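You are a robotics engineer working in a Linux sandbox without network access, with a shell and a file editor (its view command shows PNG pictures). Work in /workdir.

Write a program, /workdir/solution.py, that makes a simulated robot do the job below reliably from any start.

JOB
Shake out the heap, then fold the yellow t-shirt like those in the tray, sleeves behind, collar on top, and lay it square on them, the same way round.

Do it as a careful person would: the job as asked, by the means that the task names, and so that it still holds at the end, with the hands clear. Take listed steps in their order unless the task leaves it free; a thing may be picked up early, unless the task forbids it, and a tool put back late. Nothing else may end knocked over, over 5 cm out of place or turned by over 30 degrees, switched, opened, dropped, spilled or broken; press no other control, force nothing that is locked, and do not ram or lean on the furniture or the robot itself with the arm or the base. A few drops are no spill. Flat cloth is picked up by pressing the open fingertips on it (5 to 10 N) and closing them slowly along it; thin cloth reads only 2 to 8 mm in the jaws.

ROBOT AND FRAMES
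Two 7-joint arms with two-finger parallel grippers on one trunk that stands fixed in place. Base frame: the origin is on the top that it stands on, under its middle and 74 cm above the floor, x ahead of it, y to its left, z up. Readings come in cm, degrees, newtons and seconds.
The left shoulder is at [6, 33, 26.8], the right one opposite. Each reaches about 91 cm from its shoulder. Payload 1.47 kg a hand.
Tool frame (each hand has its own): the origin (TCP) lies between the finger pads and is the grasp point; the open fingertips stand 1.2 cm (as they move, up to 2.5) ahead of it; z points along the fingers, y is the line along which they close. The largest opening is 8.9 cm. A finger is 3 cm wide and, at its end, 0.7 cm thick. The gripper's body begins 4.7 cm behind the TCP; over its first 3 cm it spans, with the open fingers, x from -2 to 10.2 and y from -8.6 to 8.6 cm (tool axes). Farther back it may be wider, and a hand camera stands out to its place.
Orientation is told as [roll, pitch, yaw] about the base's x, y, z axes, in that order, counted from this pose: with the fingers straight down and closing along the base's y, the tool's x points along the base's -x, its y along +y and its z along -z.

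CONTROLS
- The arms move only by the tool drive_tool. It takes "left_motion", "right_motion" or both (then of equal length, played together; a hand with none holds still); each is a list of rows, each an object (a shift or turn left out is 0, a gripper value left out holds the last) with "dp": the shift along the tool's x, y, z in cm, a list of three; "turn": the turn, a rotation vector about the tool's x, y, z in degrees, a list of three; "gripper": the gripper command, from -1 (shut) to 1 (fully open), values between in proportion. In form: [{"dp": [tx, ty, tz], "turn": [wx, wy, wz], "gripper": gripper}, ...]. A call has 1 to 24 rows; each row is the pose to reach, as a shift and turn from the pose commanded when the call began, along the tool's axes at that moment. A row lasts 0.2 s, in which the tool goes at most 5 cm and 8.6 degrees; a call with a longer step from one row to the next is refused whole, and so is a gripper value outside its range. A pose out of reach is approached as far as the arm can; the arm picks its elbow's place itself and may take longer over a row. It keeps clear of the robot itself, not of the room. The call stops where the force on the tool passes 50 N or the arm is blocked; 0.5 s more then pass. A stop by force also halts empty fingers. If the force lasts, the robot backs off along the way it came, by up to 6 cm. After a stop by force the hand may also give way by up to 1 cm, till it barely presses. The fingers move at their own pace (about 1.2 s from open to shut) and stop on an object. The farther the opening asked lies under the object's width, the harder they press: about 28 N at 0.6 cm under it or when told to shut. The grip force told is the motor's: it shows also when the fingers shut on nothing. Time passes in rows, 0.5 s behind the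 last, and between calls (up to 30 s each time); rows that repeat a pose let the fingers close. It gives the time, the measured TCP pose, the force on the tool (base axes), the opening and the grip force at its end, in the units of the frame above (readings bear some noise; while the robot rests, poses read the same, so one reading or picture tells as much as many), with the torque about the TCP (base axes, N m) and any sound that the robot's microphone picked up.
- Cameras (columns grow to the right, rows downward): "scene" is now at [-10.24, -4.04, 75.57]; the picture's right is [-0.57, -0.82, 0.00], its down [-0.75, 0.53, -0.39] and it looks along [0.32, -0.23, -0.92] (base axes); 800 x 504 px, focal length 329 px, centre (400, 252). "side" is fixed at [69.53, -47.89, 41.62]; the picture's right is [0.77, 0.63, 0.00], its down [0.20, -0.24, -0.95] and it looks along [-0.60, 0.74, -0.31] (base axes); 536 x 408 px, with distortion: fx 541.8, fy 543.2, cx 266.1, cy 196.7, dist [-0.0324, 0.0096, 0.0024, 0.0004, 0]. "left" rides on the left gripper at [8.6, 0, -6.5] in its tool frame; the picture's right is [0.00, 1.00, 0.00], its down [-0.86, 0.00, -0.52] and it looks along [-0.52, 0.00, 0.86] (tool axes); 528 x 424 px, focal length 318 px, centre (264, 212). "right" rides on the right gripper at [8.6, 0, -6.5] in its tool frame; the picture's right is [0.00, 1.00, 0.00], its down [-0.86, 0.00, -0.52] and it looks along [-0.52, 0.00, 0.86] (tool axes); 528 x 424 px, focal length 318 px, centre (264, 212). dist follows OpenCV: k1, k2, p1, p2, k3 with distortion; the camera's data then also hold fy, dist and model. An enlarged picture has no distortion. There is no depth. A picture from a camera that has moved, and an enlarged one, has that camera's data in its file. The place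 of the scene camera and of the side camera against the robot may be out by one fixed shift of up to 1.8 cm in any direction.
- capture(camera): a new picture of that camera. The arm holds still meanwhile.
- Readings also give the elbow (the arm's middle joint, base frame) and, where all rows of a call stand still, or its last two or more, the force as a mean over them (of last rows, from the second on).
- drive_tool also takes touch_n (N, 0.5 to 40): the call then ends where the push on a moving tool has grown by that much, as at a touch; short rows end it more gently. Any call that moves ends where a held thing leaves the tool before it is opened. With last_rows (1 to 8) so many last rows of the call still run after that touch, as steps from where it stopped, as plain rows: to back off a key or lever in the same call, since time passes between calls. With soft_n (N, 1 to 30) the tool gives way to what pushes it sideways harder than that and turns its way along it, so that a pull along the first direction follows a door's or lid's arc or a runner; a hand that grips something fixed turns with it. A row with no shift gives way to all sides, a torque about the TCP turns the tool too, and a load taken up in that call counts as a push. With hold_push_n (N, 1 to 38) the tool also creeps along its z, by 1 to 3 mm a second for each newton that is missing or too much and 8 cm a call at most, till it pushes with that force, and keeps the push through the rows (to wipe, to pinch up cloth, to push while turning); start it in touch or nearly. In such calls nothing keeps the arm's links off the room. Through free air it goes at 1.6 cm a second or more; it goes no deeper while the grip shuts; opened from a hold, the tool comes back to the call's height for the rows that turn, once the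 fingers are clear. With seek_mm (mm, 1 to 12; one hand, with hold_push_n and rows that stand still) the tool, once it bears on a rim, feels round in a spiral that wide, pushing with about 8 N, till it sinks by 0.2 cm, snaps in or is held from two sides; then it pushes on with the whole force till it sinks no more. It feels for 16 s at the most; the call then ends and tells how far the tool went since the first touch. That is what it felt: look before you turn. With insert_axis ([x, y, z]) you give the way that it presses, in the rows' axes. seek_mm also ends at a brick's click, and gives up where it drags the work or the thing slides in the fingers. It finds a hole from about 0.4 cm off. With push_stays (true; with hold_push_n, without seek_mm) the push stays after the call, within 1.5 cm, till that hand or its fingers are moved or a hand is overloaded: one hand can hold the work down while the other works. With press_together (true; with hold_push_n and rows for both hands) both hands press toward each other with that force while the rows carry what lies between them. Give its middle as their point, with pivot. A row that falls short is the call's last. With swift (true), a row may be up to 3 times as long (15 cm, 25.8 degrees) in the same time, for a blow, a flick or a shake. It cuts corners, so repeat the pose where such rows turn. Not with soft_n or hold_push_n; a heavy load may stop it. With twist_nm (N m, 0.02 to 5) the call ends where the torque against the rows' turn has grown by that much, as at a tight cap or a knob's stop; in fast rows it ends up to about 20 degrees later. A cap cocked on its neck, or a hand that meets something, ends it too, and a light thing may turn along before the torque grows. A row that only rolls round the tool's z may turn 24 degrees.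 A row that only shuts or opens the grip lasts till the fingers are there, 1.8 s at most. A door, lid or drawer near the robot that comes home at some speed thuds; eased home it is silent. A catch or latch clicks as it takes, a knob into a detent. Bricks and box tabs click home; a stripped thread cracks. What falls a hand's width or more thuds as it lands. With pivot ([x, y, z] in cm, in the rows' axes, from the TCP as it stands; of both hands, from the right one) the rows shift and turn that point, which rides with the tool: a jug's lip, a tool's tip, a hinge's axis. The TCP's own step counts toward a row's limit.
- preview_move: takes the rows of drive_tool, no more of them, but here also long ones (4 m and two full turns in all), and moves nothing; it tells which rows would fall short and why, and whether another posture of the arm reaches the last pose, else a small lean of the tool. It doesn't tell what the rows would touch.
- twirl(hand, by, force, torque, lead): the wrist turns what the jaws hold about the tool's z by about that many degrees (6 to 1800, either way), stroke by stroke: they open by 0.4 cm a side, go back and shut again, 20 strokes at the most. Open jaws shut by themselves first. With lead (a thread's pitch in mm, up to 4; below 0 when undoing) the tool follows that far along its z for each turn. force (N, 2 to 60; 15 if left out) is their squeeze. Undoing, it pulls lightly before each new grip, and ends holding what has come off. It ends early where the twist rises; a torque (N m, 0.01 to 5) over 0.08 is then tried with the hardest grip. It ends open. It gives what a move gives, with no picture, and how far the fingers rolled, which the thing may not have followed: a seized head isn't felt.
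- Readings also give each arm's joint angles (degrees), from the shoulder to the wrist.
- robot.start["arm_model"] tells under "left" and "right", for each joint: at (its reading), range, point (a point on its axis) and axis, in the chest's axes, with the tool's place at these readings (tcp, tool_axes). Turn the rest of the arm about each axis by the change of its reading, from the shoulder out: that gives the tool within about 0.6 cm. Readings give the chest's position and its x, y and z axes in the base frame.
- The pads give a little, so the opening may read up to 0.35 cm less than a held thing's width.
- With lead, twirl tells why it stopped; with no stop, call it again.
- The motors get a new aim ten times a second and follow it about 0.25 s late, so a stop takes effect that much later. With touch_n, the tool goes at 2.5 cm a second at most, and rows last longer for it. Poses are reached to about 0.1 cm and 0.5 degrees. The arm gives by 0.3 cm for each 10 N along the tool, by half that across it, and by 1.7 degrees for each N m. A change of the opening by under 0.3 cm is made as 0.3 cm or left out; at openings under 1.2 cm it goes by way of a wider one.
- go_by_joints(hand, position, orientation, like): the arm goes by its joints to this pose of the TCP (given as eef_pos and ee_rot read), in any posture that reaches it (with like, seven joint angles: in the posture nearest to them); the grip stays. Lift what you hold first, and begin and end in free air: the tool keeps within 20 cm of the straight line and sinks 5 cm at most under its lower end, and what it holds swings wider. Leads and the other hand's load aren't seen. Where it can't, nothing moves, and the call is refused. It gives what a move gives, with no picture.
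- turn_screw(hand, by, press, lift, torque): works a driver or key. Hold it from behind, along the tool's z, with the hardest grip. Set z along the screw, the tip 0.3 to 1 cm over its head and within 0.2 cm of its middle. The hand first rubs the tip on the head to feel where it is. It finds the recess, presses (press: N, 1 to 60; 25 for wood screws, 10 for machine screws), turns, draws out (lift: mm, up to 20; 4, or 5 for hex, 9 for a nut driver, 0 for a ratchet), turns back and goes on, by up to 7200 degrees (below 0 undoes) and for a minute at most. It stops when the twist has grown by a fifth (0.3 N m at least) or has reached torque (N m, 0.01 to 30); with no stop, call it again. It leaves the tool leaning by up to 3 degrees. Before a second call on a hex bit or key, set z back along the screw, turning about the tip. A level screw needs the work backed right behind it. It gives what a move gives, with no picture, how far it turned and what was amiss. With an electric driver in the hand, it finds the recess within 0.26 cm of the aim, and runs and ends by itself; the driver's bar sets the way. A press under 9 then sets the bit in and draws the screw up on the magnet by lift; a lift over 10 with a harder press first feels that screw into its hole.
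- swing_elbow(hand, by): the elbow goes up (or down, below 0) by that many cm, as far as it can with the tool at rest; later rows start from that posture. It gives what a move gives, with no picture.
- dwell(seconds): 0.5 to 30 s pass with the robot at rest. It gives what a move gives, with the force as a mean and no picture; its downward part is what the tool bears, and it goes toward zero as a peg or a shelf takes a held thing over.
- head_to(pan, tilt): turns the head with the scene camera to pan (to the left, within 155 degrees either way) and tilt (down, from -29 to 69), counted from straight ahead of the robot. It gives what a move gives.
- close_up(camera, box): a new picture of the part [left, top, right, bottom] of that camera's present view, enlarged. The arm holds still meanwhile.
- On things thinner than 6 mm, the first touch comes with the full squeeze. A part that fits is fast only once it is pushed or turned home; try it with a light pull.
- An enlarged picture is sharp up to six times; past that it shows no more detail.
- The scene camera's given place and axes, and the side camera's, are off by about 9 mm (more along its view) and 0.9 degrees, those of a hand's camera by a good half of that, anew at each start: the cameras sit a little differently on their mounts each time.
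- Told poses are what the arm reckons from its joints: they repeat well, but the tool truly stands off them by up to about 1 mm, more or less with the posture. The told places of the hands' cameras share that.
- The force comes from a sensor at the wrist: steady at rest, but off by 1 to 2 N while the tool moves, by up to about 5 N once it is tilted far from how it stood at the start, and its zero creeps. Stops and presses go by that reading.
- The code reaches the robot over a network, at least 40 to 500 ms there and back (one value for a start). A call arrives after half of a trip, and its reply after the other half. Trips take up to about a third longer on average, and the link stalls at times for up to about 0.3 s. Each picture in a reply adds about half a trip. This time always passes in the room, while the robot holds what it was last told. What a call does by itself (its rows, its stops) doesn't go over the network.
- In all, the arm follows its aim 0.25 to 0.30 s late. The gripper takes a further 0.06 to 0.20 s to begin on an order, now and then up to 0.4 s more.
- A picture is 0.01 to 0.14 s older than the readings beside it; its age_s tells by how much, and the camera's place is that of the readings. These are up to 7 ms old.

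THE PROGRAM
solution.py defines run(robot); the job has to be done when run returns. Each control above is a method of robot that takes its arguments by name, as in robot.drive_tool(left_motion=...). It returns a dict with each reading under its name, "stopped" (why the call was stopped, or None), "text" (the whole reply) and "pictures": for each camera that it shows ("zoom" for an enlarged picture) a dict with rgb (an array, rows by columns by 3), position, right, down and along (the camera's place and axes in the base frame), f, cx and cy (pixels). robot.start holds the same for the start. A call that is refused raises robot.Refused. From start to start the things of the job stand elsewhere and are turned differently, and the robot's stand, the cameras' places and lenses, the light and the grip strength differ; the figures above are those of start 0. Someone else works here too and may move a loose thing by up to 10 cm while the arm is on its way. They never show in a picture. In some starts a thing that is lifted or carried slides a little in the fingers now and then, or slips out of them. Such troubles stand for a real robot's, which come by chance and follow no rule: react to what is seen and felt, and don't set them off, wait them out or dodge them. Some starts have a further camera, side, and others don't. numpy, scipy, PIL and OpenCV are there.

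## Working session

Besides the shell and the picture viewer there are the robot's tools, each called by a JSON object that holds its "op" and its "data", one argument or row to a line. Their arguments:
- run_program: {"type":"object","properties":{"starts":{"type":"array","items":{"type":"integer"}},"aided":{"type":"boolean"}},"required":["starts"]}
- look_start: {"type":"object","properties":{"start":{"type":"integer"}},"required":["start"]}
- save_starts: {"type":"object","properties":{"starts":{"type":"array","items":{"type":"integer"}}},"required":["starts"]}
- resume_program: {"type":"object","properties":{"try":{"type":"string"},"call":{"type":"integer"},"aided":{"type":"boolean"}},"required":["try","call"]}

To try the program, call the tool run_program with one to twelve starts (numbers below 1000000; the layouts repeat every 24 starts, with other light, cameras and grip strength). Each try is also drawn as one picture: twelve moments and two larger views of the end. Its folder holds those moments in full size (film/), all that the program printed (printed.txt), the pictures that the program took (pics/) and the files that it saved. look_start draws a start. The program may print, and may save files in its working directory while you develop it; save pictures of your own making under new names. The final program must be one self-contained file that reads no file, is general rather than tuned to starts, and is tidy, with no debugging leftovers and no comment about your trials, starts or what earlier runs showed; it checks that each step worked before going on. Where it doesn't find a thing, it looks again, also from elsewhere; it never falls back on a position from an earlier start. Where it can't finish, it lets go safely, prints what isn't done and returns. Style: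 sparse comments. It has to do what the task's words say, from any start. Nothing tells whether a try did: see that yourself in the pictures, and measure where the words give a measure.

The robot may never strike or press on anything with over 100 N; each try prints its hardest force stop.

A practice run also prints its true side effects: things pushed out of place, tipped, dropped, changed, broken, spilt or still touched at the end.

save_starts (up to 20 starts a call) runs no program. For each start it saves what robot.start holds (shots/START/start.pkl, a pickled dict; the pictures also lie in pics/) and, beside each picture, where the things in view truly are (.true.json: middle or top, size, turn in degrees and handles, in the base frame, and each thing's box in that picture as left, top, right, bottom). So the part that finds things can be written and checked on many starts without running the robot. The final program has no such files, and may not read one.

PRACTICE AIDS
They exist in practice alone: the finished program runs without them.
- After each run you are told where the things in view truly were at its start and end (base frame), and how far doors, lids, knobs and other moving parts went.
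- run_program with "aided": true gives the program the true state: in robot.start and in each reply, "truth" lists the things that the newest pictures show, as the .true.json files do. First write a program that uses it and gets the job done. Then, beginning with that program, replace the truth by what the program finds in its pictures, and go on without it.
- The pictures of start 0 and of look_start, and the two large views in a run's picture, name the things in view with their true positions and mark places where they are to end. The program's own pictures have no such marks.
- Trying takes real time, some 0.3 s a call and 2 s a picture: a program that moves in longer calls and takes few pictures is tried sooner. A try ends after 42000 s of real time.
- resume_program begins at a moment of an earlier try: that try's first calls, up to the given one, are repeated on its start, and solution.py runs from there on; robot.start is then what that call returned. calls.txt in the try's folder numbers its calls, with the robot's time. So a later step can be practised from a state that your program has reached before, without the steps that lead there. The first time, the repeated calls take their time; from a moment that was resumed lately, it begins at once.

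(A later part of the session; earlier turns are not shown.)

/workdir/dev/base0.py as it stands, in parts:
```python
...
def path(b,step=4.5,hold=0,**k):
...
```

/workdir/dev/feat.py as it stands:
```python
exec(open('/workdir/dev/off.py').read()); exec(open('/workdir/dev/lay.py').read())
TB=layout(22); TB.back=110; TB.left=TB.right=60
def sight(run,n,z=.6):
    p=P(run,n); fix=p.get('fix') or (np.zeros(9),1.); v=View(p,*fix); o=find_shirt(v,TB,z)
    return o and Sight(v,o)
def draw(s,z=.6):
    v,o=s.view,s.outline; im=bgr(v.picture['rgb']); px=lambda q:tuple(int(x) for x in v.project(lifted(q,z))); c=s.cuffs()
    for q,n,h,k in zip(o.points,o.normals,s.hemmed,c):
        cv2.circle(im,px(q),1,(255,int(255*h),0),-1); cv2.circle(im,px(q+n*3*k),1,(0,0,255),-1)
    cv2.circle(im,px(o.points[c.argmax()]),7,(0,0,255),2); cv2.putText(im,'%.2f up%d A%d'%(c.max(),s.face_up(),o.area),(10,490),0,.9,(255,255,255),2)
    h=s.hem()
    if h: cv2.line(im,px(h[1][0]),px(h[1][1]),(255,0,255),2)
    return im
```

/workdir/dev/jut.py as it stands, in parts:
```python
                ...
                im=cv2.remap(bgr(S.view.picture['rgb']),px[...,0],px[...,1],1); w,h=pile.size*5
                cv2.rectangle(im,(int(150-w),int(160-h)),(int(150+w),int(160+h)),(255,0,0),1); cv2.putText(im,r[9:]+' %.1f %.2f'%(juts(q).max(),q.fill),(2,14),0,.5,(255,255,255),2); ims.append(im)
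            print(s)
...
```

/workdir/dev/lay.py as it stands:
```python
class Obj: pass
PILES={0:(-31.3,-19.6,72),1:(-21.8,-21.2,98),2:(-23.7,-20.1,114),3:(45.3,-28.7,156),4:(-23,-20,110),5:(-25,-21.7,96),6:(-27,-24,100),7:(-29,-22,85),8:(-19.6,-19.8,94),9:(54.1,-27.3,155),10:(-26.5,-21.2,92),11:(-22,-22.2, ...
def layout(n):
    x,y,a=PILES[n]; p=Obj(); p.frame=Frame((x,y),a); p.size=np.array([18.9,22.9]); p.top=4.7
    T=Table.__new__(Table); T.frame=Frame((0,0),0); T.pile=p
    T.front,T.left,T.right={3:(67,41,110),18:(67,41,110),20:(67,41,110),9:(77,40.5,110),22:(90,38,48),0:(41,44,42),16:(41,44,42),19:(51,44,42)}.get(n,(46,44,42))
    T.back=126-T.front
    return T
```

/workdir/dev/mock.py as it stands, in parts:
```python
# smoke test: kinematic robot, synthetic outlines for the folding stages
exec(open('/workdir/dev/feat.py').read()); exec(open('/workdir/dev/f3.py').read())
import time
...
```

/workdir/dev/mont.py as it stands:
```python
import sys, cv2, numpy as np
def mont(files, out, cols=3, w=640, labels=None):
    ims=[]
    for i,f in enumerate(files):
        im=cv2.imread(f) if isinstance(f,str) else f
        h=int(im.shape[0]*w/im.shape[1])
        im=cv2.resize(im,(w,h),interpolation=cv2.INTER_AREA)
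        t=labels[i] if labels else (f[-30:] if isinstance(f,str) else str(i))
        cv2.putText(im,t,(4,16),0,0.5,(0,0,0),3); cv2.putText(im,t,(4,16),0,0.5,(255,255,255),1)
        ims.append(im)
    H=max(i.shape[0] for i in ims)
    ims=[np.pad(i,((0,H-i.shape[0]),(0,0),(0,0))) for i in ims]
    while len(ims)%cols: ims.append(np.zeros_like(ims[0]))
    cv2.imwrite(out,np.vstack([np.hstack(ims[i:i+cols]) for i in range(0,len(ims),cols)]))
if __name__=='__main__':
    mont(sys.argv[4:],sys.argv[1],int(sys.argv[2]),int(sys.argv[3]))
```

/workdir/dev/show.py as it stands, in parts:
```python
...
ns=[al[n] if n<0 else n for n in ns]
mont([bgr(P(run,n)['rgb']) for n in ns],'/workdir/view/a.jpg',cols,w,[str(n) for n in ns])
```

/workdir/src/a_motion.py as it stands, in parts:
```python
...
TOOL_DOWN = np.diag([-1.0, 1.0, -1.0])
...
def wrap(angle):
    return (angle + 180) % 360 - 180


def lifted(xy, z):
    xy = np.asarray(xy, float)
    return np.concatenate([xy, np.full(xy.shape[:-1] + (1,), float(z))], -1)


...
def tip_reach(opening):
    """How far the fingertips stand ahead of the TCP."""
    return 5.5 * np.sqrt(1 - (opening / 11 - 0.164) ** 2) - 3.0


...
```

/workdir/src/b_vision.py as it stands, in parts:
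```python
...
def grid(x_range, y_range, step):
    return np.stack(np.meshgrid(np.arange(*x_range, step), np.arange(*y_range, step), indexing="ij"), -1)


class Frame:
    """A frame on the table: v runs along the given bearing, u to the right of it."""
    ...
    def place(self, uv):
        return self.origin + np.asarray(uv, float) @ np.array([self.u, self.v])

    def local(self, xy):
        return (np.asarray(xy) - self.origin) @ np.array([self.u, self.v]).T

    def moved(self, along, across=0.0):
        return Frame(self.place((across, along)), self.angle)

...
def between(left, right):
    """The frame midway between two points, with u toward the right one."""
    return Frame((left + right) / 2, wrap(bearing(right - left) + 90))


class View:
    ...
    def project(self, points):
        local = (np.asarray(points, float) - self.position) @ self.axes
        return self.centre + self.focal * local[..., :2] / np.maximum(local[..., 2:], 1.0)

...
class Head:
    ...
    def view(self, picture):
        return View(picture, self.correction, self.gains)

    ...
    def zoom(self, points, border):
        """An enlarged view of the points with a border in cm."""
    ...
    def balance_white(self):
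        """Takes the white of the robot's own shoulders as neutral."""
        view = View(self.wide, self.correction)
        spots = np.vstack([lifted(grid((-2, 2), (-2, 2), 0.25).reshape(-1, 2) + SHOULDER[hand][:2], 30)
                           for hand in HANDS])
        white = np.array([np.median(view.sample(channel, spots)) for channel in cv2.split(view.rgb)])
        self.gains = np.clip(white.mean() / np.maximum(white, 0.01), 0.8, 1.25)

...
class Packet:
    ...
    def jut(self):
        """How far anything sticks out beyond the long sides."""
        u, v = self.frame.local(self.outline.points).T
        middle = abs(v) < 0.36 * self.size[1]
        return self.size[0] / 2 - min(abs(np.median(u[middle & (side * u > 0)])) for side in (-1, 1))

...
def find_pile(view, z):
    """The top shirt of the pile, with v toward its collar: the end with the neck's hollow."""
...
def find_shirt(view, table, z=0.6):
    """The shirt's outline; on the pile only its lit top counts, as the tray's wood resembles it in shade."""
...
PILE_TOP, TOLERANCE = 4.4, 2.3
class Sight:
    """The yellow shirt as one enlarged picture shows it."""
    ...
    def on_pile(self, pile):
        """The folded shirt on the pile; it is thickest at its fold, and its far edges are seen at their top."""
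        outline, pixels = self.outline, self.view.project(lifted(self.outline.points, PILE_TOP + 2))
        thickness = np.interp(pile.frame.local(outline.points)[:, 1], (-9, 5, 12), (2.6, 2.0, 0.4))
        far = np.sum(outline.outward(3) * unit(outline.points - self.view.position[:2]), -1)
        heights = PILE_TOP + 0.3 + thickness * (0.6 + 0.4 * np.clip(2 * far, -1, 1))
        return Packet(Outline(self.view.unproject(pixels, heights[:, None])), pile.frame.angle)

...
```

View /workdir/runs/041_start415/film.png

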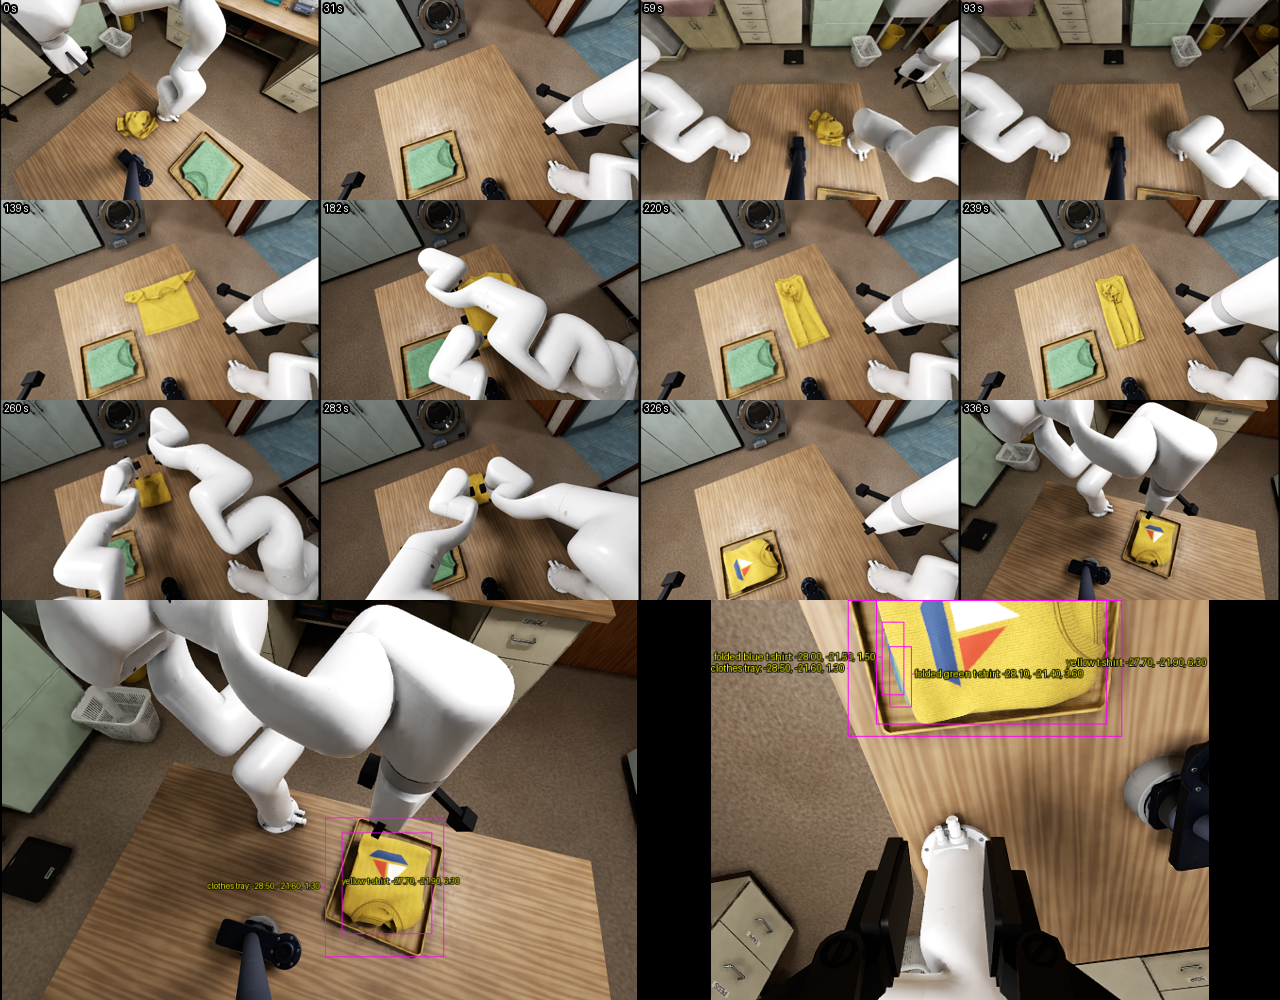

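```bash
cd /workdir && cat dev/off.py; cat > dev/end.py <<'E'
# end.py RUNPREFIX : rectified end views of clean runs
exec(open('/workdir/dev/feat.py').read())
import json,re
np.set_printoptions(precision=1,suppress=True)
def load(f):
    d={k:np.array(v) if isinstance(v,list) else v for k,v in json.load(open(f[:-4]+'.json')).items()}; d['rgb']=cv2.imread(f)[...,::-1]; return d
ims=[]
for pre in sys.argv[1:]:
  for d in sorted(glob.glob('/workdir/runs/'+pre+'*'),key=lambda x:int(x.split('start')[1])):
    r=os.path.basename(d); fs=sorted(glob.glob(d+'/pics/*.png'),key=lambda f:int(os.path.basename(f).split('_')[0]))
    sc=[f for f in fs if 'scene' in f and os.path.exists(f[:-4]+'.json')]
    H=Head(None); H.wide=load([f for f in sc if abs(load(f)['right'][1]+1)<.01 and abs(load(f)['along'][2]+.883)<.01][0]); H.balance_white()
    zs=[f for f in fs if 'zoom' in f]; pile=None
    for f in zs[::-1]:
        pile=find_pile(H.view(load(f)),PILE_TOP)
        if pile: break
    pile.size+=1
    last=zs[-1] if int(os.path.basename(zs[-1]).split('_')[0])>=int(os.path.basename(fs[-1]).split('_')[0]) else [f for f in sc if load(f)['along'][1]<0 and load(f)['along'][0]<0][-1]
    v=H.view(load(last)); o=find_shirt(v,TB,PILE_TOP+2); q=Sight(v,o).on_pile(pile); L=pile.frame.local(q.outline.points)
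    print(r,'edges',(np.array([-L.min(0),L.max(0)])-pile.size/2).ravel(),'skew %.1f'%wrap(q.frame.angle-pile.frame.angle),'size',q.size,'pile',pile.size,'fill %.2f jut %.1f'%(q.fill,q.jut()))
    g=pile.frame.place(grid((-16,16),(-17,17),0.08)[:,::-1].transpose(1,0,2)); px=v.project(lifted(g,6.2)).astype(np.float32)
    im=cv2.remap(np.ascontiguousarray(v.picture['rgb'][...,::-1]),px[...,0],px[...,1],1); w,h=pile.size/.16; cx,cy=200,212
    cv2.rectangle(im,(int(cx-w),int(cy-h)),(int(cx+w),int(cy+h)),(255,0,0),1); cv2.putText(im,r[9:]+' %.1f %.2f'%(q.jut(),q.fill),(2,16),0,.6,(255,255,255),2); ims.append(im)
while len(ims)%4: ims.append(ims[0]*0)
cv2.imwrite('/workdir/view/a.jpg',np.vstack([np.hstack(ims[i:i+4]) for i in range(0,len(ims),4)]))
E
python3 dev/end.py 041 | grep -v "^packet"
```

```text
import glob, pickle, sys, os
sys.path.insert(0,'/workdir/dev')
for _f in sorted(glob.glob('/workdir/src/*.py')): exec(compile(open(_f).read(),_f,'exec'))
from mont import mont
np.set_printoptions(suppress=True, precision=2, linewidth=200)
def P(run,n):
    d=pickle.load(open(f'/workdir/runs/{run}/p%03d.pkl'%n,'rb')); d['rgb']=cv2.imdecode(d['rgb'],1); return d
def pics(run): return sorted(int(os.path.basename(f)[1:4]) for f in glob.glob(f'/workdir/runs/{run}/p[0-9]*.pkl'))
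def bgr(a): return np.ascontiguousarray(a[...,::-1])
041_start408 edges [ 1.3  0.4  0.1 -0.7] skew 3.5 size [20.2 22.7] pile [19.3 23.3] fill 0.88 jut 0.4
041_start409 edges [ 1.1  1.3 -0.6 -1.5] skew 6.1 size [19.5 22. ] pile [19. 23.] fill 0.84 jut 0.9
041_start410 edges [ 1.8  0.8 -0.  -0.5] skew 5.0 size [20.6 22.8] pile [19.3 23. ] fill 0.84 jut 1.2
041_start411 edges [ 0.1 -0.3  1.1  1.5] skew -1.6 size [20.4 24.8] pile [19.3 23.6] fill 0.87 jut 0.6
041_start412 edges [ 0.  -0.1  0.2  0.1] skew 2.6 size [18.8 22.4] pile [19.1 22.9] fill 0.88 jut 0.9
041_start413 edges [-0.5  0.8 -0.1 -1.6] skew 0.8 size [18.6 22.2] pile [19.1 23.1] fill 0.92 jut 0.2
041_start414 edges [-0.3 -0.  -0.2  1.2] skew -1.0 size [18.8 24.4] pile [19.3 23. ] fill 0.87 jut 0.4
041_start415 edges [-0.1 -0.6  0.5  0.6] skew 2.3 size [19.4 22.4] pile [19.  22.8] fill 0.87 jut 0.7
041_start416 edges [-0.4  1.1  0.2 -0.8] skew 0.9 size [19.  23.6] pile [19.2 23.3] fill 0.87 jut 0.6
041_start417 edges [ 0.4 -0.9 -0.1  1.2] skew 2.2 size [19.7 24.4] pile [19.5 24. ] fill 0.86 jut 0.4
041_start418 edges [ 0.1  0.9 -0.9 -0.7] skew 1.2 size [18.  22.6] pile [18.8 22.6] fill 0.88 jut 0.5
041_start419 edges [-0.2  0.6  0.7 -0.6] skew 1.0 size [19.5 22.6] pile [18.8 22.7] fill 0.87 jut 0.6
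```

View /workdir/view/a.jpg

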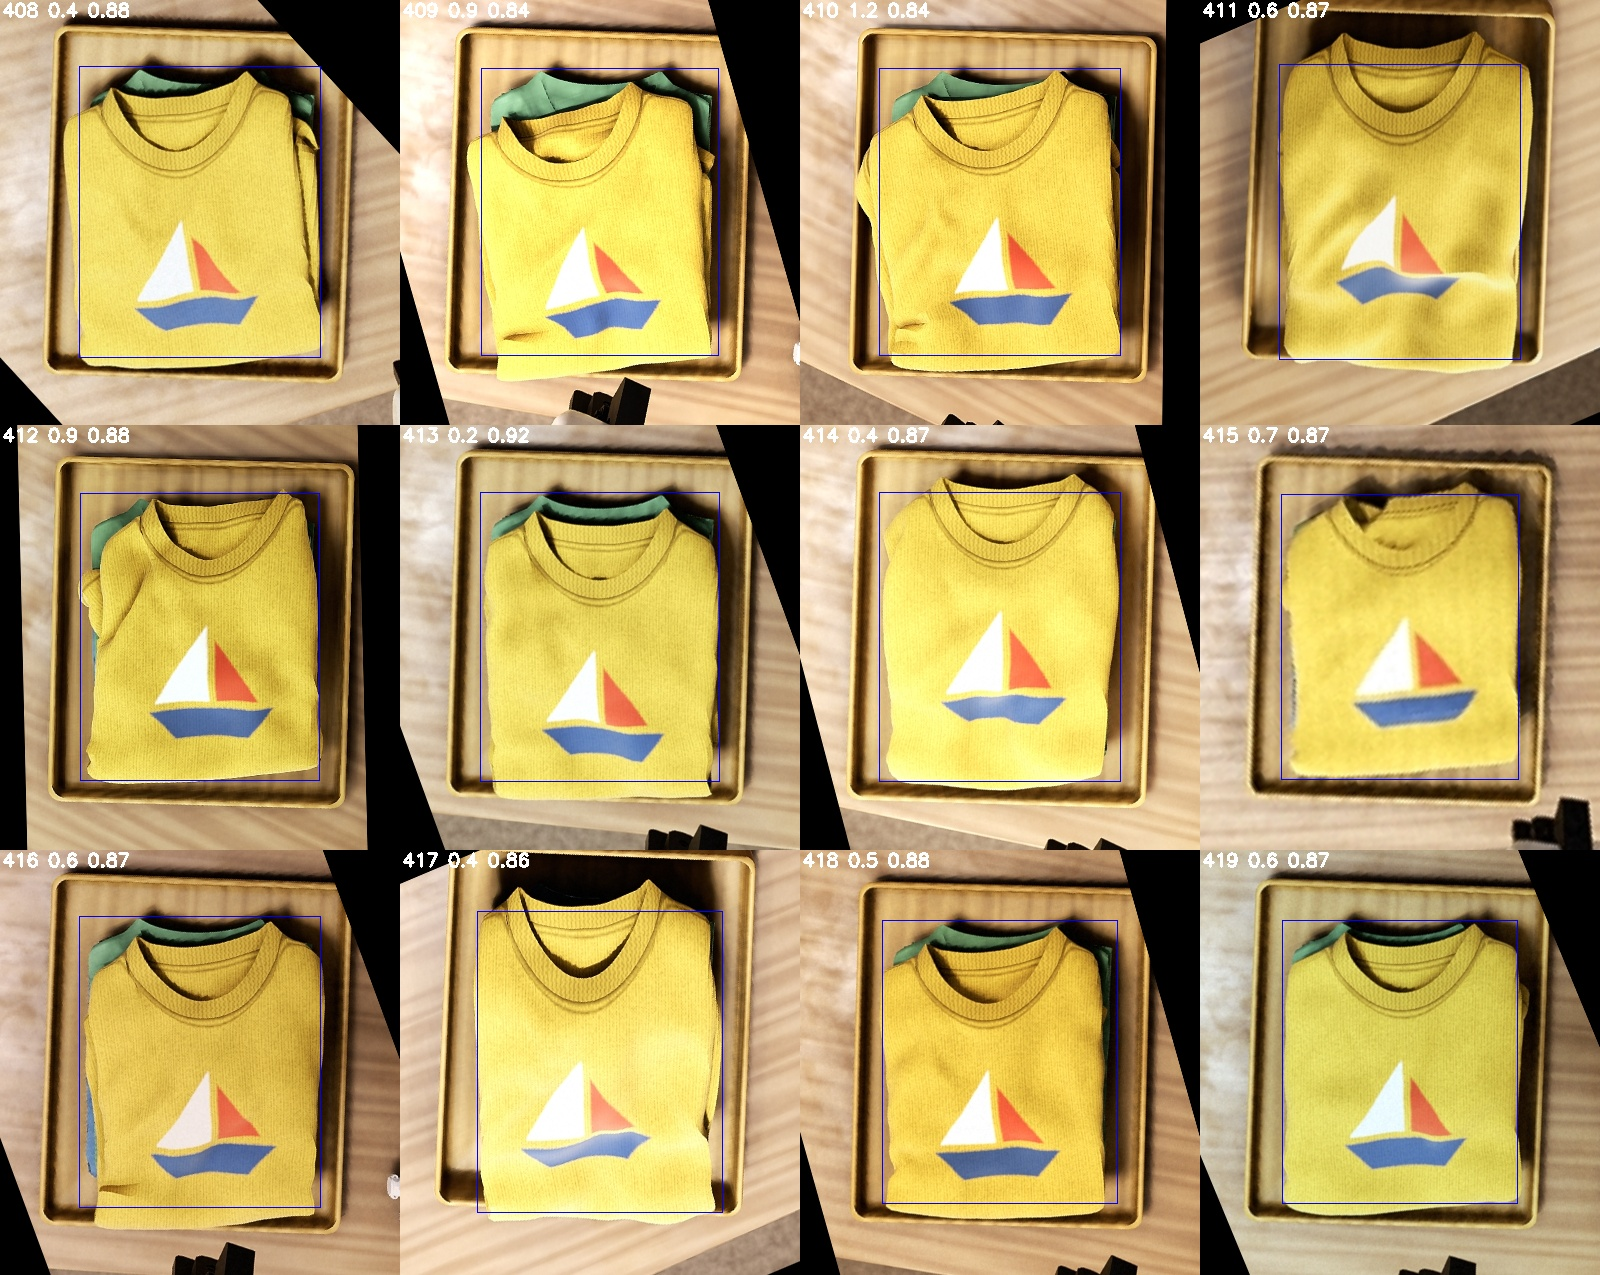

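```bash
cd /workdir && awk '/STAGE stack/{f=1} f' runs/040_start360/log.txt | cut -c1-230 | head -90
```

```text
STAGE stack
#166 head_to [] {'pan': -155.0, 'tilt': 69.0} T3783 t 266.8  
#167 capture [] {'camera': 'scene'} T3785 t None  
#168 close_up [] {'camera': 'scene', 'box': [187, 212, 485, 399]} T3788 t None  
pile [-30.9 -20.9] 72.06558640575903 [18.9 22.9]
#169 head_to [] {'pan': 155.0, 'tilt': 69.0} T3807 t 272.6  
#170 capture [] {'camera': 'scene'} T3809 t None  
#171 close_up [] {'camera': 'scene', 'box': [271, 152, 483, 284]} T3812 t None  
SEE
packet [-57.4  13.3] 172.2714049514029 [18.8 21.2] 0.9141709377747607 0.27629953682935415
#172 preview_move [23] {} T3815 t None  every row is in reach
take margin 1.8585604228819577 {'r': array([-48.4,   4.9,   2.9, 262.3,   6.7,  -9.9,   6.2]), 'l': array([ -46.5,   18.7,    2.9, -277.7,    7.9,   -1.1,    6.2])}
#173 drive_tool [12] {'swift': True} T3828 t 277.4  
     l [-46.63, 18.88, 13.93] [-8.1, -0.1, -98.1] [-0.1, 0.4, 0.1] 6.19 0.1 [ 151   15   13  115    0   42 -114]
     r [-48.34, 5.31, 13.82] [7.9, 0.0, 82.3] [-0.1, -0.1, -0.4] 6.16 0.1 [ 140   38    5   80    1   55 -119]
#174 go_by_joints [] {'hand': 'right'} T3832 t 278.5  
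     r [-48.31, 5.32, 13.89] [8.0, 0.0, 82.2] [0.1, -0.1, -0.2] 6.16 0.1 [ 145   38   -2   80    6   55 -122]
#175 capture [] {'camera': 'scene'} T3835 t None  
#176 drive_tool [1] {'swift': True} T3854 t 280.3  
     l [-46.59, 18.77, 6.37] [-7.9, 0.0, -97.6] [-0.3, 0.3, 0.2] 6.19 0.0 [ 152   24   13  118   -3   32 -112]
     r [-48.4, 5.21, 6.35] [8.0, 0.0, 82.3] [0.4, -0.1, 0.0] 6.16 0.2 [ 146   44   -2   84    8   46 -123]
#177 capture [] {'camera': 'scene'} T3856 t None  
#178 drive_tool [3] {'touch_n': 12} T3988 t 283.0  
     l [-46.51, 18.75, 3.01] [-7.9, 0.0, -97.6] [0.1, 0.2, 0.3] 6.19 0.0 [ 153   28   11  118   -4   27 -112]
     r [-48.39, 4.94, 2.91] [7.9, -8.9, 82.3] [0.6, -0.5, 0.8] 6.19 0.4 [ 152   45   -7   90    1   35 -116]
     T [[[-66.1, 17.8, 1.6], [-66.2, 12.4, 0.4], [-59.0, 10.4, 2.0], [-55.8, 17.9, 1.0]], [-67.1, 14.8, 0.3], 0.26, 4.2]
#179 drive_tool [8] {'hold_push_n': 6} T4215 t 285.4  
     l [-49.7, 18.94, 3.35] [-8.2, 0.0, -97.8] [2.6, -0.5, 9.1] 0.84 21.7 [ 155   32   11  111   -5   30 -110]
     r [-51.62, 5.44, 3.33] [8.2, -9.0, 82.2] [2.4, -1.5, 7.4] 0.8 21.6 [ 152   50   -6   80    0   39 -114]
     T [[[-66.2, 17.9, 1.5], [-66.4, 12.5, 0.4], [-59.3, 10.6, 2.0], [-56.0, 17.9, 1.1]], [-67.3, 14.9, 0.2], 0.23, 4.1]
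widths [0.8, 0.84]
stack end [array([-26.7, -30.4,   8.9, 342.1,  -0. ,  -9. ,   0. ]), array([ -39.7,  -25.1,    8.8, -197.9,    0. ,   18. ,    0. ])]
#180 drive_tool [14] {} T4544 t 289.2  
     l [-58.17, 16.89, 31.31] [-11.2, 1.3, -82.8] [0.1, -1.0, -0.4] 0.8 20.1 [156  31  13  65  -5  74 -95]
     r [-55.82, 2.68, 30.88] [24.3, -20.1, 97.4] [1.2, 0.0, -0.6] 0.73 19.7 [ 149   25    1   83    0   41 -132]
     T [[[-60.5, 14.7, 11.7], [-60.1, 8.1, 12.8], [-58.8, 7.2, 19.1], [-58.7, 15.2, 21.2]], [-58.0, 10.9, 9.0], 0.08, 31.5]
#181 drive_tool [13] {} T4830 t 293.5  
     l [-33.74, -5.9, 31.78] [-3.6, -8.4, -18.0] [1.6, -0.3, -0.4] 0.77 19.6 [142  17  -3  81  -8  84 -58]
     r [-20.5, -12.13, 31.26] [-39.8, -15.5, 161.9] [0.3, -1.3, 0.2] 0.73 19.5 [ 157  -42    8  149  -39   65 -159]
     T [[[-31.3, -8.3, 12.1], [-24.3, -8.0, 12.6], [-23.5, -8.7, 19.4], [-31.1, -6.7, 21.7]], [-26.1, -6.6, 9.8], 0.08, 32.0]
#182 drive_tool [16] {} T5056 t 297.5  
     l [-39.77, -25.16, 9.01] [-17.1, -5.7, -17.8] [1.2, 0.1, 1.3] 0.77 19.3 [139  55 -14  63  -1  49 -66]
     r [-26.65, -30.54, 8.96] [-8.6, -2.5, 162.2] [-0.4, 0.3, 1.0] 0.73 19.6 [ 161  -13   20  156   -8   37 -156]
     T [[[-33.9, -14.2, 5.1], [-26.8, -16.0, 6.3], [-27.6, -19.8, 5.6], [-35.7, -20.3, 6.3]], [-28.3, -9.8, 4.7], 0.26, 9.2]
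#183 preview_move [5] {} T5077 t None  every row is in reach
#184 drive_tool [7] {} T5223 t 300.7  
     l [-40.59, -27.6, 20.38] [-26.8, -9.0, -18.0] [-0.2, 0.1, -0.1] 2.69 0.0 [143  50 -19  59  -5  52 -65]
     r [-27.44, -33.46, 20.05] [-8.4, -3.1, 162.3] [0.3, -0.5, -0.2] 2.62 0.1 [ 162  -27   22  146    1   59 -160]
     T [[[-33.9, -14.2, 5.0], [-26.7, -15.8, 6.1], [-27.6, -19.8, 5.6], [-35.7, -20.2, 6.3]], [-28.3, -9.7, 4.7], 0.28, 8.4]
STAGE pat_down
#185 drive_tool [12] {'swift': True} T5236 t 304.0  
     l [-20.19, 26.98, 34.0] [-0.2, 0.1, 13.0] [0.0, 0.2, -0.4] 2.97 0.2 [153 -42   9 133   6  88  -7]
     r [-20.03, -26.97, 34.01] [0.0, -0.1, -13.3] [0.1, -0.2, 0.0] 2.9 0.0 [117 -51  30 132  22  95 -28]
#186 go_by_joints [] {'hand': 'right'} T5243 t 305.9  
     r [-20.03, -26.96, 33.97] [-0.1, -0.3, -13.2] [-0.1, -0.2, -0.2] 2.9 0.1 [162 -41   3 133   2  88  -2]
#187 preview_move [8] {} T5244 t None  every row is in reach
#188 drive_tool [12] {'swift': True} T5258 t 309.4  
     r [-30.74, -19.97, 18.8] [-0.2, -0.1, -107.7] [-0.2, -0.2, -0.1] 5.04 0.1 [126 -15  33 137  10  56  80]
#189 drive_tool [2] {} T5263 t 310.7  
     r [-30.55, -19.9, 12.12] [-0.2, 0.0, -108.1] [-0.1, -0.3, 0.2] 5.04 0.0 [124  -8  36 143   7  43  83]
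#190 drive_tool [2] {'touch_n': 3} T5372 t 313.4 stopped in row 2 (right hand): the force on the tool changed by as much as was asked; the commanded pose now lies on the row's line, as far along as the tool got 
     r [-30.73, -19.91, 8.29] [-0.3, 0.0, -108.1] [-0.6, -0.1, 1.7] 5.04 0.6 [123  -1  38 145   1  36  88]
     ! stopped in row 2 (right hand): the force on the tool changed by as much as was asked; the commanded pose now lies on the row's line, as far along as the tool got
     T [[[-33.9, -14.2, 4.9], [-26.7, -15.7, 5.8], [-27.5, -19.8, 5.2], [-36.0, -20.1, 5.6]], [-28.3, -9.7, 4.7], 0.28, 8.4]
#191 drive_tool [2] {} T5436 t 314.6  
     r [-30.62, -19.92, 16.15] [0.1, -0.1, -107.6] [-0.2, -0.2, 0.1] 5.04 0.1 [123 -13  37 140  10  51  80]
     T [[[-33.9, -14.2, 4.9], [-26.6, -15.7, 5.9], [-27.5, -19.8, 5.5], [-35.9, -20.1, 5.7]], [-28.2, -9.7, 4.7], 0.28, 8.3]
#192 preview_move [8] {} T5442 t None  every row is in reach
#193 drive_tool [6] {'swift': True} T5448 t 316.9  
     r [-37.73, -27.1, 18.67] [0.2, 0.5, -108.0] [-0.4, 0.0, 0.1] 5.04 0.1 [125  -4  47 127   3  56  98]
#194 drive_tool [2] {} T5451 t 318.1  
     r [-37.66, -27.19, 12.18] [0.2, 0.0, -108.0] [0.1, -0.2, 0.2] 5.04 0.0 [124   5  48 132  -5  45 104]
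#195 drive_tool [2] {'touch_n': 3} T5554 t 321.0 stopped in row 2 (right hand): the force on the tool changed by as much as was asked; the commanded pose now lies on the row's line, as far along as the tool got 
     r [-37.71, -27.03, 8.04] [0.1, 0.0, -108.1] [-0.1, -0.6, 2.5] 5.04 0.3 [130  11  42 134 -12  39 109]
     ! stopped in row 2 (right hand): the force on the tool changed by as much as was asked; the commanded pose now lies on the row's line, as far along as the tool got
     T [[[-33.9, -14.2, 4.9], [-26.6, -15.7, 5.9], [-27.5, -19.8, 5.5], [-35.9, -20.1, 5.7]], [-28.2, -9.7, 4.6], 0.29, 8.1]
#196 drive_tool [3] {} T5595 t 322.4  
     r [-37.63, -27.1, 16.2] [-0.3, 0.0, -107.6] [-0.2, -0.1, -0.1] 5.04 0.1 [126  -2  46 130   1  51  99]
     T [[[-33.9, -14.2, 4.9], [-26.6, -15.7, 5.9], [-27.5, -19.8, 5.5], [-35.9, -20.1, 5.8]], [-28.2, -9.7, 4.6], 0.29, 8.0]
#197 preview_move [8] {} T5596 t None  every row is in reach
#198 drive_tool [6] {'swift': True} T5601 t 324.7  
     r [-29.1, -29.91, 18.63] [-0.2, 0.0, -108.0] [-0.2, -0.6, 0.4] 5.04 0.1 [134 -26  39 144  19  58  88]
#199 drive_tool [2] {} T5603 t 326.0  
     r [-29.11, -29.93, 12.22] [0.4, -0.1, -108.0] [-0.2, -0.5, 0.1] 5.04 0.0 [131 -18  45 149  17  46  90]
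#200 drive_tool [2] {'touch_n': 3} T5667 t 328.9 stopped in row 2 (right hand): the force on the tool changed by as much as was asked; the commanded pose now lies on the row's line, as far along as the tool got 
     r [-29.16, -29.83, 7.94] [0.0, 0.0, -108.0] [-0.2, -0.8, 2.5] 5.04 0.1 [127 -10  49 152  13  35  94]
     ! stopped in row 2 (right hand): the force on the tool changed by as much as was asked; the commanded pose now lies on the row's line, as far along as the tool got
     T [[[-33.9, -14.2, 4.8], [-26.4, -15.7, 5.9], [-27.5, -19.8, 5.5], [-35.9, -20.1, 5.7]], [-27.9, -9.8, 4.7], 0.29, 8.0]
#201 drive_tool [3] {} T5702 t 330.3  
     r [-29.09, -29.84, 16.23] [-0.2, 0.0, -108.0] [0.1, -0.6, -0.2] 5.04 0.1 [131 -24  43 146  20  54  87]
```

```bash
cd /workdir && cat > dev/st.py <<'E'
exec(open('/workdir/dev/feat.py').read())
import re,ast
np.set_printoptions(precision=1,suppress=True,floatmode='fixed',sign=' ')
def nums(l): return [float(x) for x in re.findall(r'-?\d+\.?\d*(?:e-?\d+)?',l)]
def tip(f):
    A=Rotation.from_euler('xyz',f[3:6],degrees=True).as_matrix()@TOOL_DOWN; return np.array(f[:3])+tip_reach(f[9])*A[:,2],A
rows=[]
for pre in sys.argv[1:]:
  for d in sorted(glob.glob('/workdir/runs/'+pre+'*'),key=lambda x:int(x.split('start')[1])):
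    if not os.path.exists(d+'/log.txt'): continue
    L=open(d+'/log.txt').read().split('\n'); r=os.path.basename(d)
    for i in [i for i,l in enumerate(L) if l.startswith('edges')]:
        j=max(k for k in range(i) if L[k].startswith('STAGE stack')); S=L[j:i+1]
        pile=[nums(l) for l in S if l.startswith('pile ')][0]; pk=[nums(l) for l in S if l.startswith('packet ')][0]
        PF=Frame(pile[:2],pile[2]); KF=Frame(pk[:2],pk[2]).moved(-pk[4]/2)
        calls=[];T=None
        for l in S:
            if l.startswith('#'): calls.append(dict(l=l,T=T))
            elif l.startswith('    ') and l[5] in 'lr' and l[6]==' ': calls[-1][l[5]+'h']=nums(l)
            elif l.startswith('     T'): T=ast.literal_eval(l[7:]); calls[-1]['T']=T
        mv=[c for c in calls if 'drive_tool' in c['l']]; k=[n for n,c in enumerate(mv) if 'hold_push' in c['l']][0]
        two=[c for c in mv[k:] if 'lh' in c and 'rh' in c and c['lh'][9]<1.5]
        g,hang,laid=two[0],two[-2],two[-1]; before=mv[k-1]['T'] or g['T']
        def fr(c,near):
            a,b=tip(c['lh'])[0],tip(c['rh'])[0]; F=between(a[:2],b[:2])
            if abs(wrap(F.angle-near))>90: a,b=b,a; F=between(a[:2],b[:2])
            return F,a,b
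        G,_,_=fr(g,KF.angle); H,a,b=fr(hang,PF.angle); E,ea,eb=fr(laid,PF.angle); e=nums(S[-1])
        n0=KF.local(before[1][:2])*(-1,1)
        print(r[:3],r[9:].rjust(3),'len %.1f'%pk[4],'neck0',n0,'G',KF.local(G.origin)*(-1,1),'%4.1f'%wrap(G.angle-KF.angle),'hang u %4.1f drop %4.1f dz %4.1f'%(H.local(hang['T'][1][:2])[0],(a[2]+b[2])/2-hang['T'][1][2],b[2]-a[2]),
          'E',PF.local(E.origin),'%4.1f'%wrap(E.angle-PF.angle),'laid',E.local(laid['T'][1][:2]),'end',PF.local(T[1][:2]),'edges',np.array(e[:4]),'skew %4.1f'%e[4],'w',g['lh'][9],g['rh'][9],'lean',*[int(np.degrees(np.arccos(-tip(g[h])[1][2,2]))) for h in('lh','rh')])
E
python3 dev/st.py 036 037 038 039 040 2>&1 | head -50
```

```text
038  36 len 22.4 neck0 [-0.2 20.6] G [-0.0  4.0] -0.3 hang u  0.8 drop 19.8 dz -0.1 E [ 0.0 -6.9]  0.5 laid [  1.1  18.2] end [  0.9  11.5] edges [-0.4 -0.6  0.9  1.2] skew  0.6 w 0.72 0.84 lean 12 12
039 336 len 22.4 neck0 [-0.1 20.3] G [-0.1  4.1]  0.0 hang u -0.3 drop 18.5 dz -0.0 E [ 0.0 -7.5] -0.3 laid [-1.0 17.5] end [-0.9 10.3] edges [ 1.7 -0.4  0.4  0.7] skew  3.1 w 0.85 0.85 lean 8 8
039 342 len 22.1 neck0 [  0.3  20.3] G [ 0.0  4.0]  0.3 hang u -0.0 drop 19.5 dz -0.0 E [ 0.0 -7.3]  0.3 laid [-0.1 17.5] end [-0.2 10.2] edges [ 0.8  0.2 -0.5  0.3] skew  4.3 w 0.76 0.76 lean 12 19
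039 344 len 22.6 neck0 [  0.2  20.0] G [ 0.0  4.0]  0.6 hang u  0.0 drop 19.1 dz  0.1 E [-0.0 -7.3]  0.9 laid [  0.1  16.8] end [-0.2  9.6] edges [ 0.4  0.9 -0.3 -0.6] skew  1.8 w 0.81 0.76 lean 12 18
039 345 len 22.7 neck0 [-0.9 21.4] G [ 0.3  4.2] -0.6 hang u -1.2 drop 19.9 dz -0.2 E [ 0.0 -7.4]  0.4 laid [  0.0  18.1] end [-0.0 10.9] edges [ 0.9 -0.7  0.4  1.2] skew  0.6 w 0.81 0.78 lean 8 8
039 348 len 22.3 neck0 [  0.1  20.7] G [ 0.1  4.1]  0.3 hang u  0.8 drop 19.6 dz  0.1 E [-0.0 -7.4]  0.9 laid [  0.4  17.6] end [  0.2  10.4] edges [-0.2  0.5  0.7  0.7] skew  1.0 w 0.7 0.78 lean 12 18
039 351 len 21.7 neck0 [-0.5 20.3] G [-0.0  4.1]  0.6 hang u -1.4 drop 18.9 dz -0.1 E [-0.1 -7.5]  1.0 laid [-0.3 16.7] end [-0.7  9.3] edges [ 1.6  0.9  0.6 -0.1] skew  5.1 w 0.81 0.81 lean 8 29
039 354 len 21.5 neck0 [-0.1 20.5] G [-0.1  3.9]  0.3 hang u -0.7 drop 19.2 dz  0.0 E [-0.0 -7.3] -0.1 laid [-0.5 17.9] end [-0.4 10.7] edges [ 0.6  0.1  1.0  0.8] skew -0.4 w 0.72 0.79 lean 9 12
039 358 len 22.0 neck0 [-1.2 21.4] G [ 0.2  4.0] -0.0 hang u -1.7 drop 20.2 dz  0.0 E [ 0.0 -7.4] -0.7 laid [-1.5 18.4] end [-1.2 11.2] edges [ 1.2  0.2 -0.6  0.6] skew  2.0 w 0.75 0.81 lean 15 12
039 359 len 22.0 neck0 [  0.5  20.1] G [-0.1  4.0]  0.6 hang u  0.3 drop 18.9 dz -0.1 E [ 0.0 -7.2]  0.4 laid [-0.2 16.8] end [-0.4  9.6] edges [ 0.3  0.2 -0.5  0.0] skew  4.7 w 0.75 0.75 lean 12 19
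040 360 len 21.2 neck0 [-0.2 20.4] G [ 0.0  4.1] -0.4 hang u  0.3 drop 19.6 dz  0.1 E [ 0.0 -7.5]  0.1 laid [-0.9 18.9] end [-0.6 11.5] edges [-0.3  0.1 -0.5  0.9] skew  1.9 w 0.84 0.8 lean 8 12
040 363 len 21.7 neck0 [-1.2 21.1] G [ 0.0  4.1] -0.1 hang u -1.4 drop 19.8 dz -0.2 E [-0.1 -7.3]  0.4 laid [-0.7 18.0] end [-1.0 10.8] edges [-0.3 -1.1 -0.3  0.8] skew  2.8 w 0.79 0.79 lean 8 8
040 366 len 21.6 neck0 [-0.0 20.6] G [-0.0  4.0]  1.0 hang u  0.0 drop 19.6 dz  0.0 E [ 0.0 -7.4]  0.4 laid [-0.4 18.0] end [-0.6 10.8] edges [ 0.8  0.4  0.1  0.7] skew  4.2 w 0.78 0.68 lean 8 29
040 367 len 22.1 neck0 [-0.6 20.2] G [ 0.0  4.0]  0.6 hang u -0.9 drop 18.8 dz -0.0 E [ 0.0 -7.5]  0.5 laid [-1.0 15.9] end [-1.0  8.6] edges [-0.5  0.5 -0.1 -1.2] skew  0.3 w 0.84 0.76 lean 8 29
040 371 len 21.9 neck0 [-0.0 20.0] G [ 0.1  4.0]  0.7 hang u -0.3 drop 18.7 dz  0.2 E [ 0.0 -7.5]  0.3 laid [-0.3 15.3] end [-0.5  8.2] edges [ 0.5  1.4 -0.4 -1.7] skew  2.1 w 0.84 0.76 lean 12 20
040 375 len 22.5 neck0 [-0.3 20.1] G [-0.0  4.0]  1.1 hang u -0.7 drop 19.4 dz -0.0 E [ 0.1 -7.5]  0.3 laid [-0.6 17.8] end [-0.6 10.5] edges [ 1.4 -0.3  1.1  0.5] skew  5.8 w 0.8 0.76 lean 8 29
040 376 len 22.9 neck0 [-0.7 20.4] G [-0.2  4.0]  0.6 hang u  0.0 drop 19.5 dz  0.1 E [-0.0 -7.4]  0.6 laid [  0.6  17.6] end [  0.5  10.7] edges [ 0.1 -0.2  1.3  0.4] skew  1.1 w 0.81 0.67 lean 12 19
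040 378 len 22.8 neck0 [-1.0 20.8] G [-0.0  4.0] -0.2 hang u -1.6 drop 19.3 dz -0.2 E [-0.1 -7.5]  0.7 laid [-0.8 17.9] end [-1.0 10.7] edges [ 0.3 -0.1 -0.9  0.5] skew  0.9 w 0.81 0.76 lean 8 8
040 379 len 21.3 neck0 [  0.1  20.5] G [-0.1  4.0]  0.8 hang u -0.2 drop 19.5 dz  0.1 E [ 0.1 -7.4]  0.5 laid [  0.1  18.1] end [  0.0  10.8] edges [ 0.7  0.8  0.6  0.9] skew  1.8 w 0.79 0.73 lean 12 19
Traceback (most recent call last):
  File "/workdir/dev/st.py", line 29, in <module>
    n0=KF.local(before[1][:2])*(-1,1)
                ~~~~~~~~~^^^^
TypeError: 'NoneType' object is not subscriptable
```

```bash
cd /workdir && cat > dev/zz.py <<'E'
# zz.py cols w RUN:a:b ... : zoom pictures a..b (python slice) of clean runs
import sys,glob,os; sys.path.insert(0,'/workdir/dev')
from mont import mont
fs=[]
for a in sys.argv[3:]:
    r,i,j=a.split(':'); z=sorted(glob.glob(f'/workdir/runs/{r}/pics/*zoom.png'),key=lambda f:int(os.path.basename(f).split('_')[0])); fs+=z[int(i) if i else None:int(j) if j else None]
mont(fs,'/workdir/view/a.jpg',int(sys.argv[1]),int(sys.argv[2]),[f.split('/')[3][9:]+' '+os.path.basename(f)[:3] for f in fs])
E
ls runs/041_start410/pics | grep zoom.png | tr '\n' ' '; python3 dev/zz.py 4 480 041_start410:-7:-3 041_start412:-7:-3 041_start409:-7:-3 041_start408:-7:-3
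```

```text
010_zoom.png 017_zoom.png 018_zoom.png 021_zoom.png 022_zoom.png 027_zoom.png 035_zoom.png 041_zoom.png 044_zoom.png 047_zoom.png 067_zoom.png 090_zoom.png 097_zoom.png 115_zoom.png 117_zoom.png 129_zoom.png 136_zoom.png 150_zoom.png 152_zoom.png 166_zoom.png 169_zoom.png 172_zoom.png 209_zoom.png 
```

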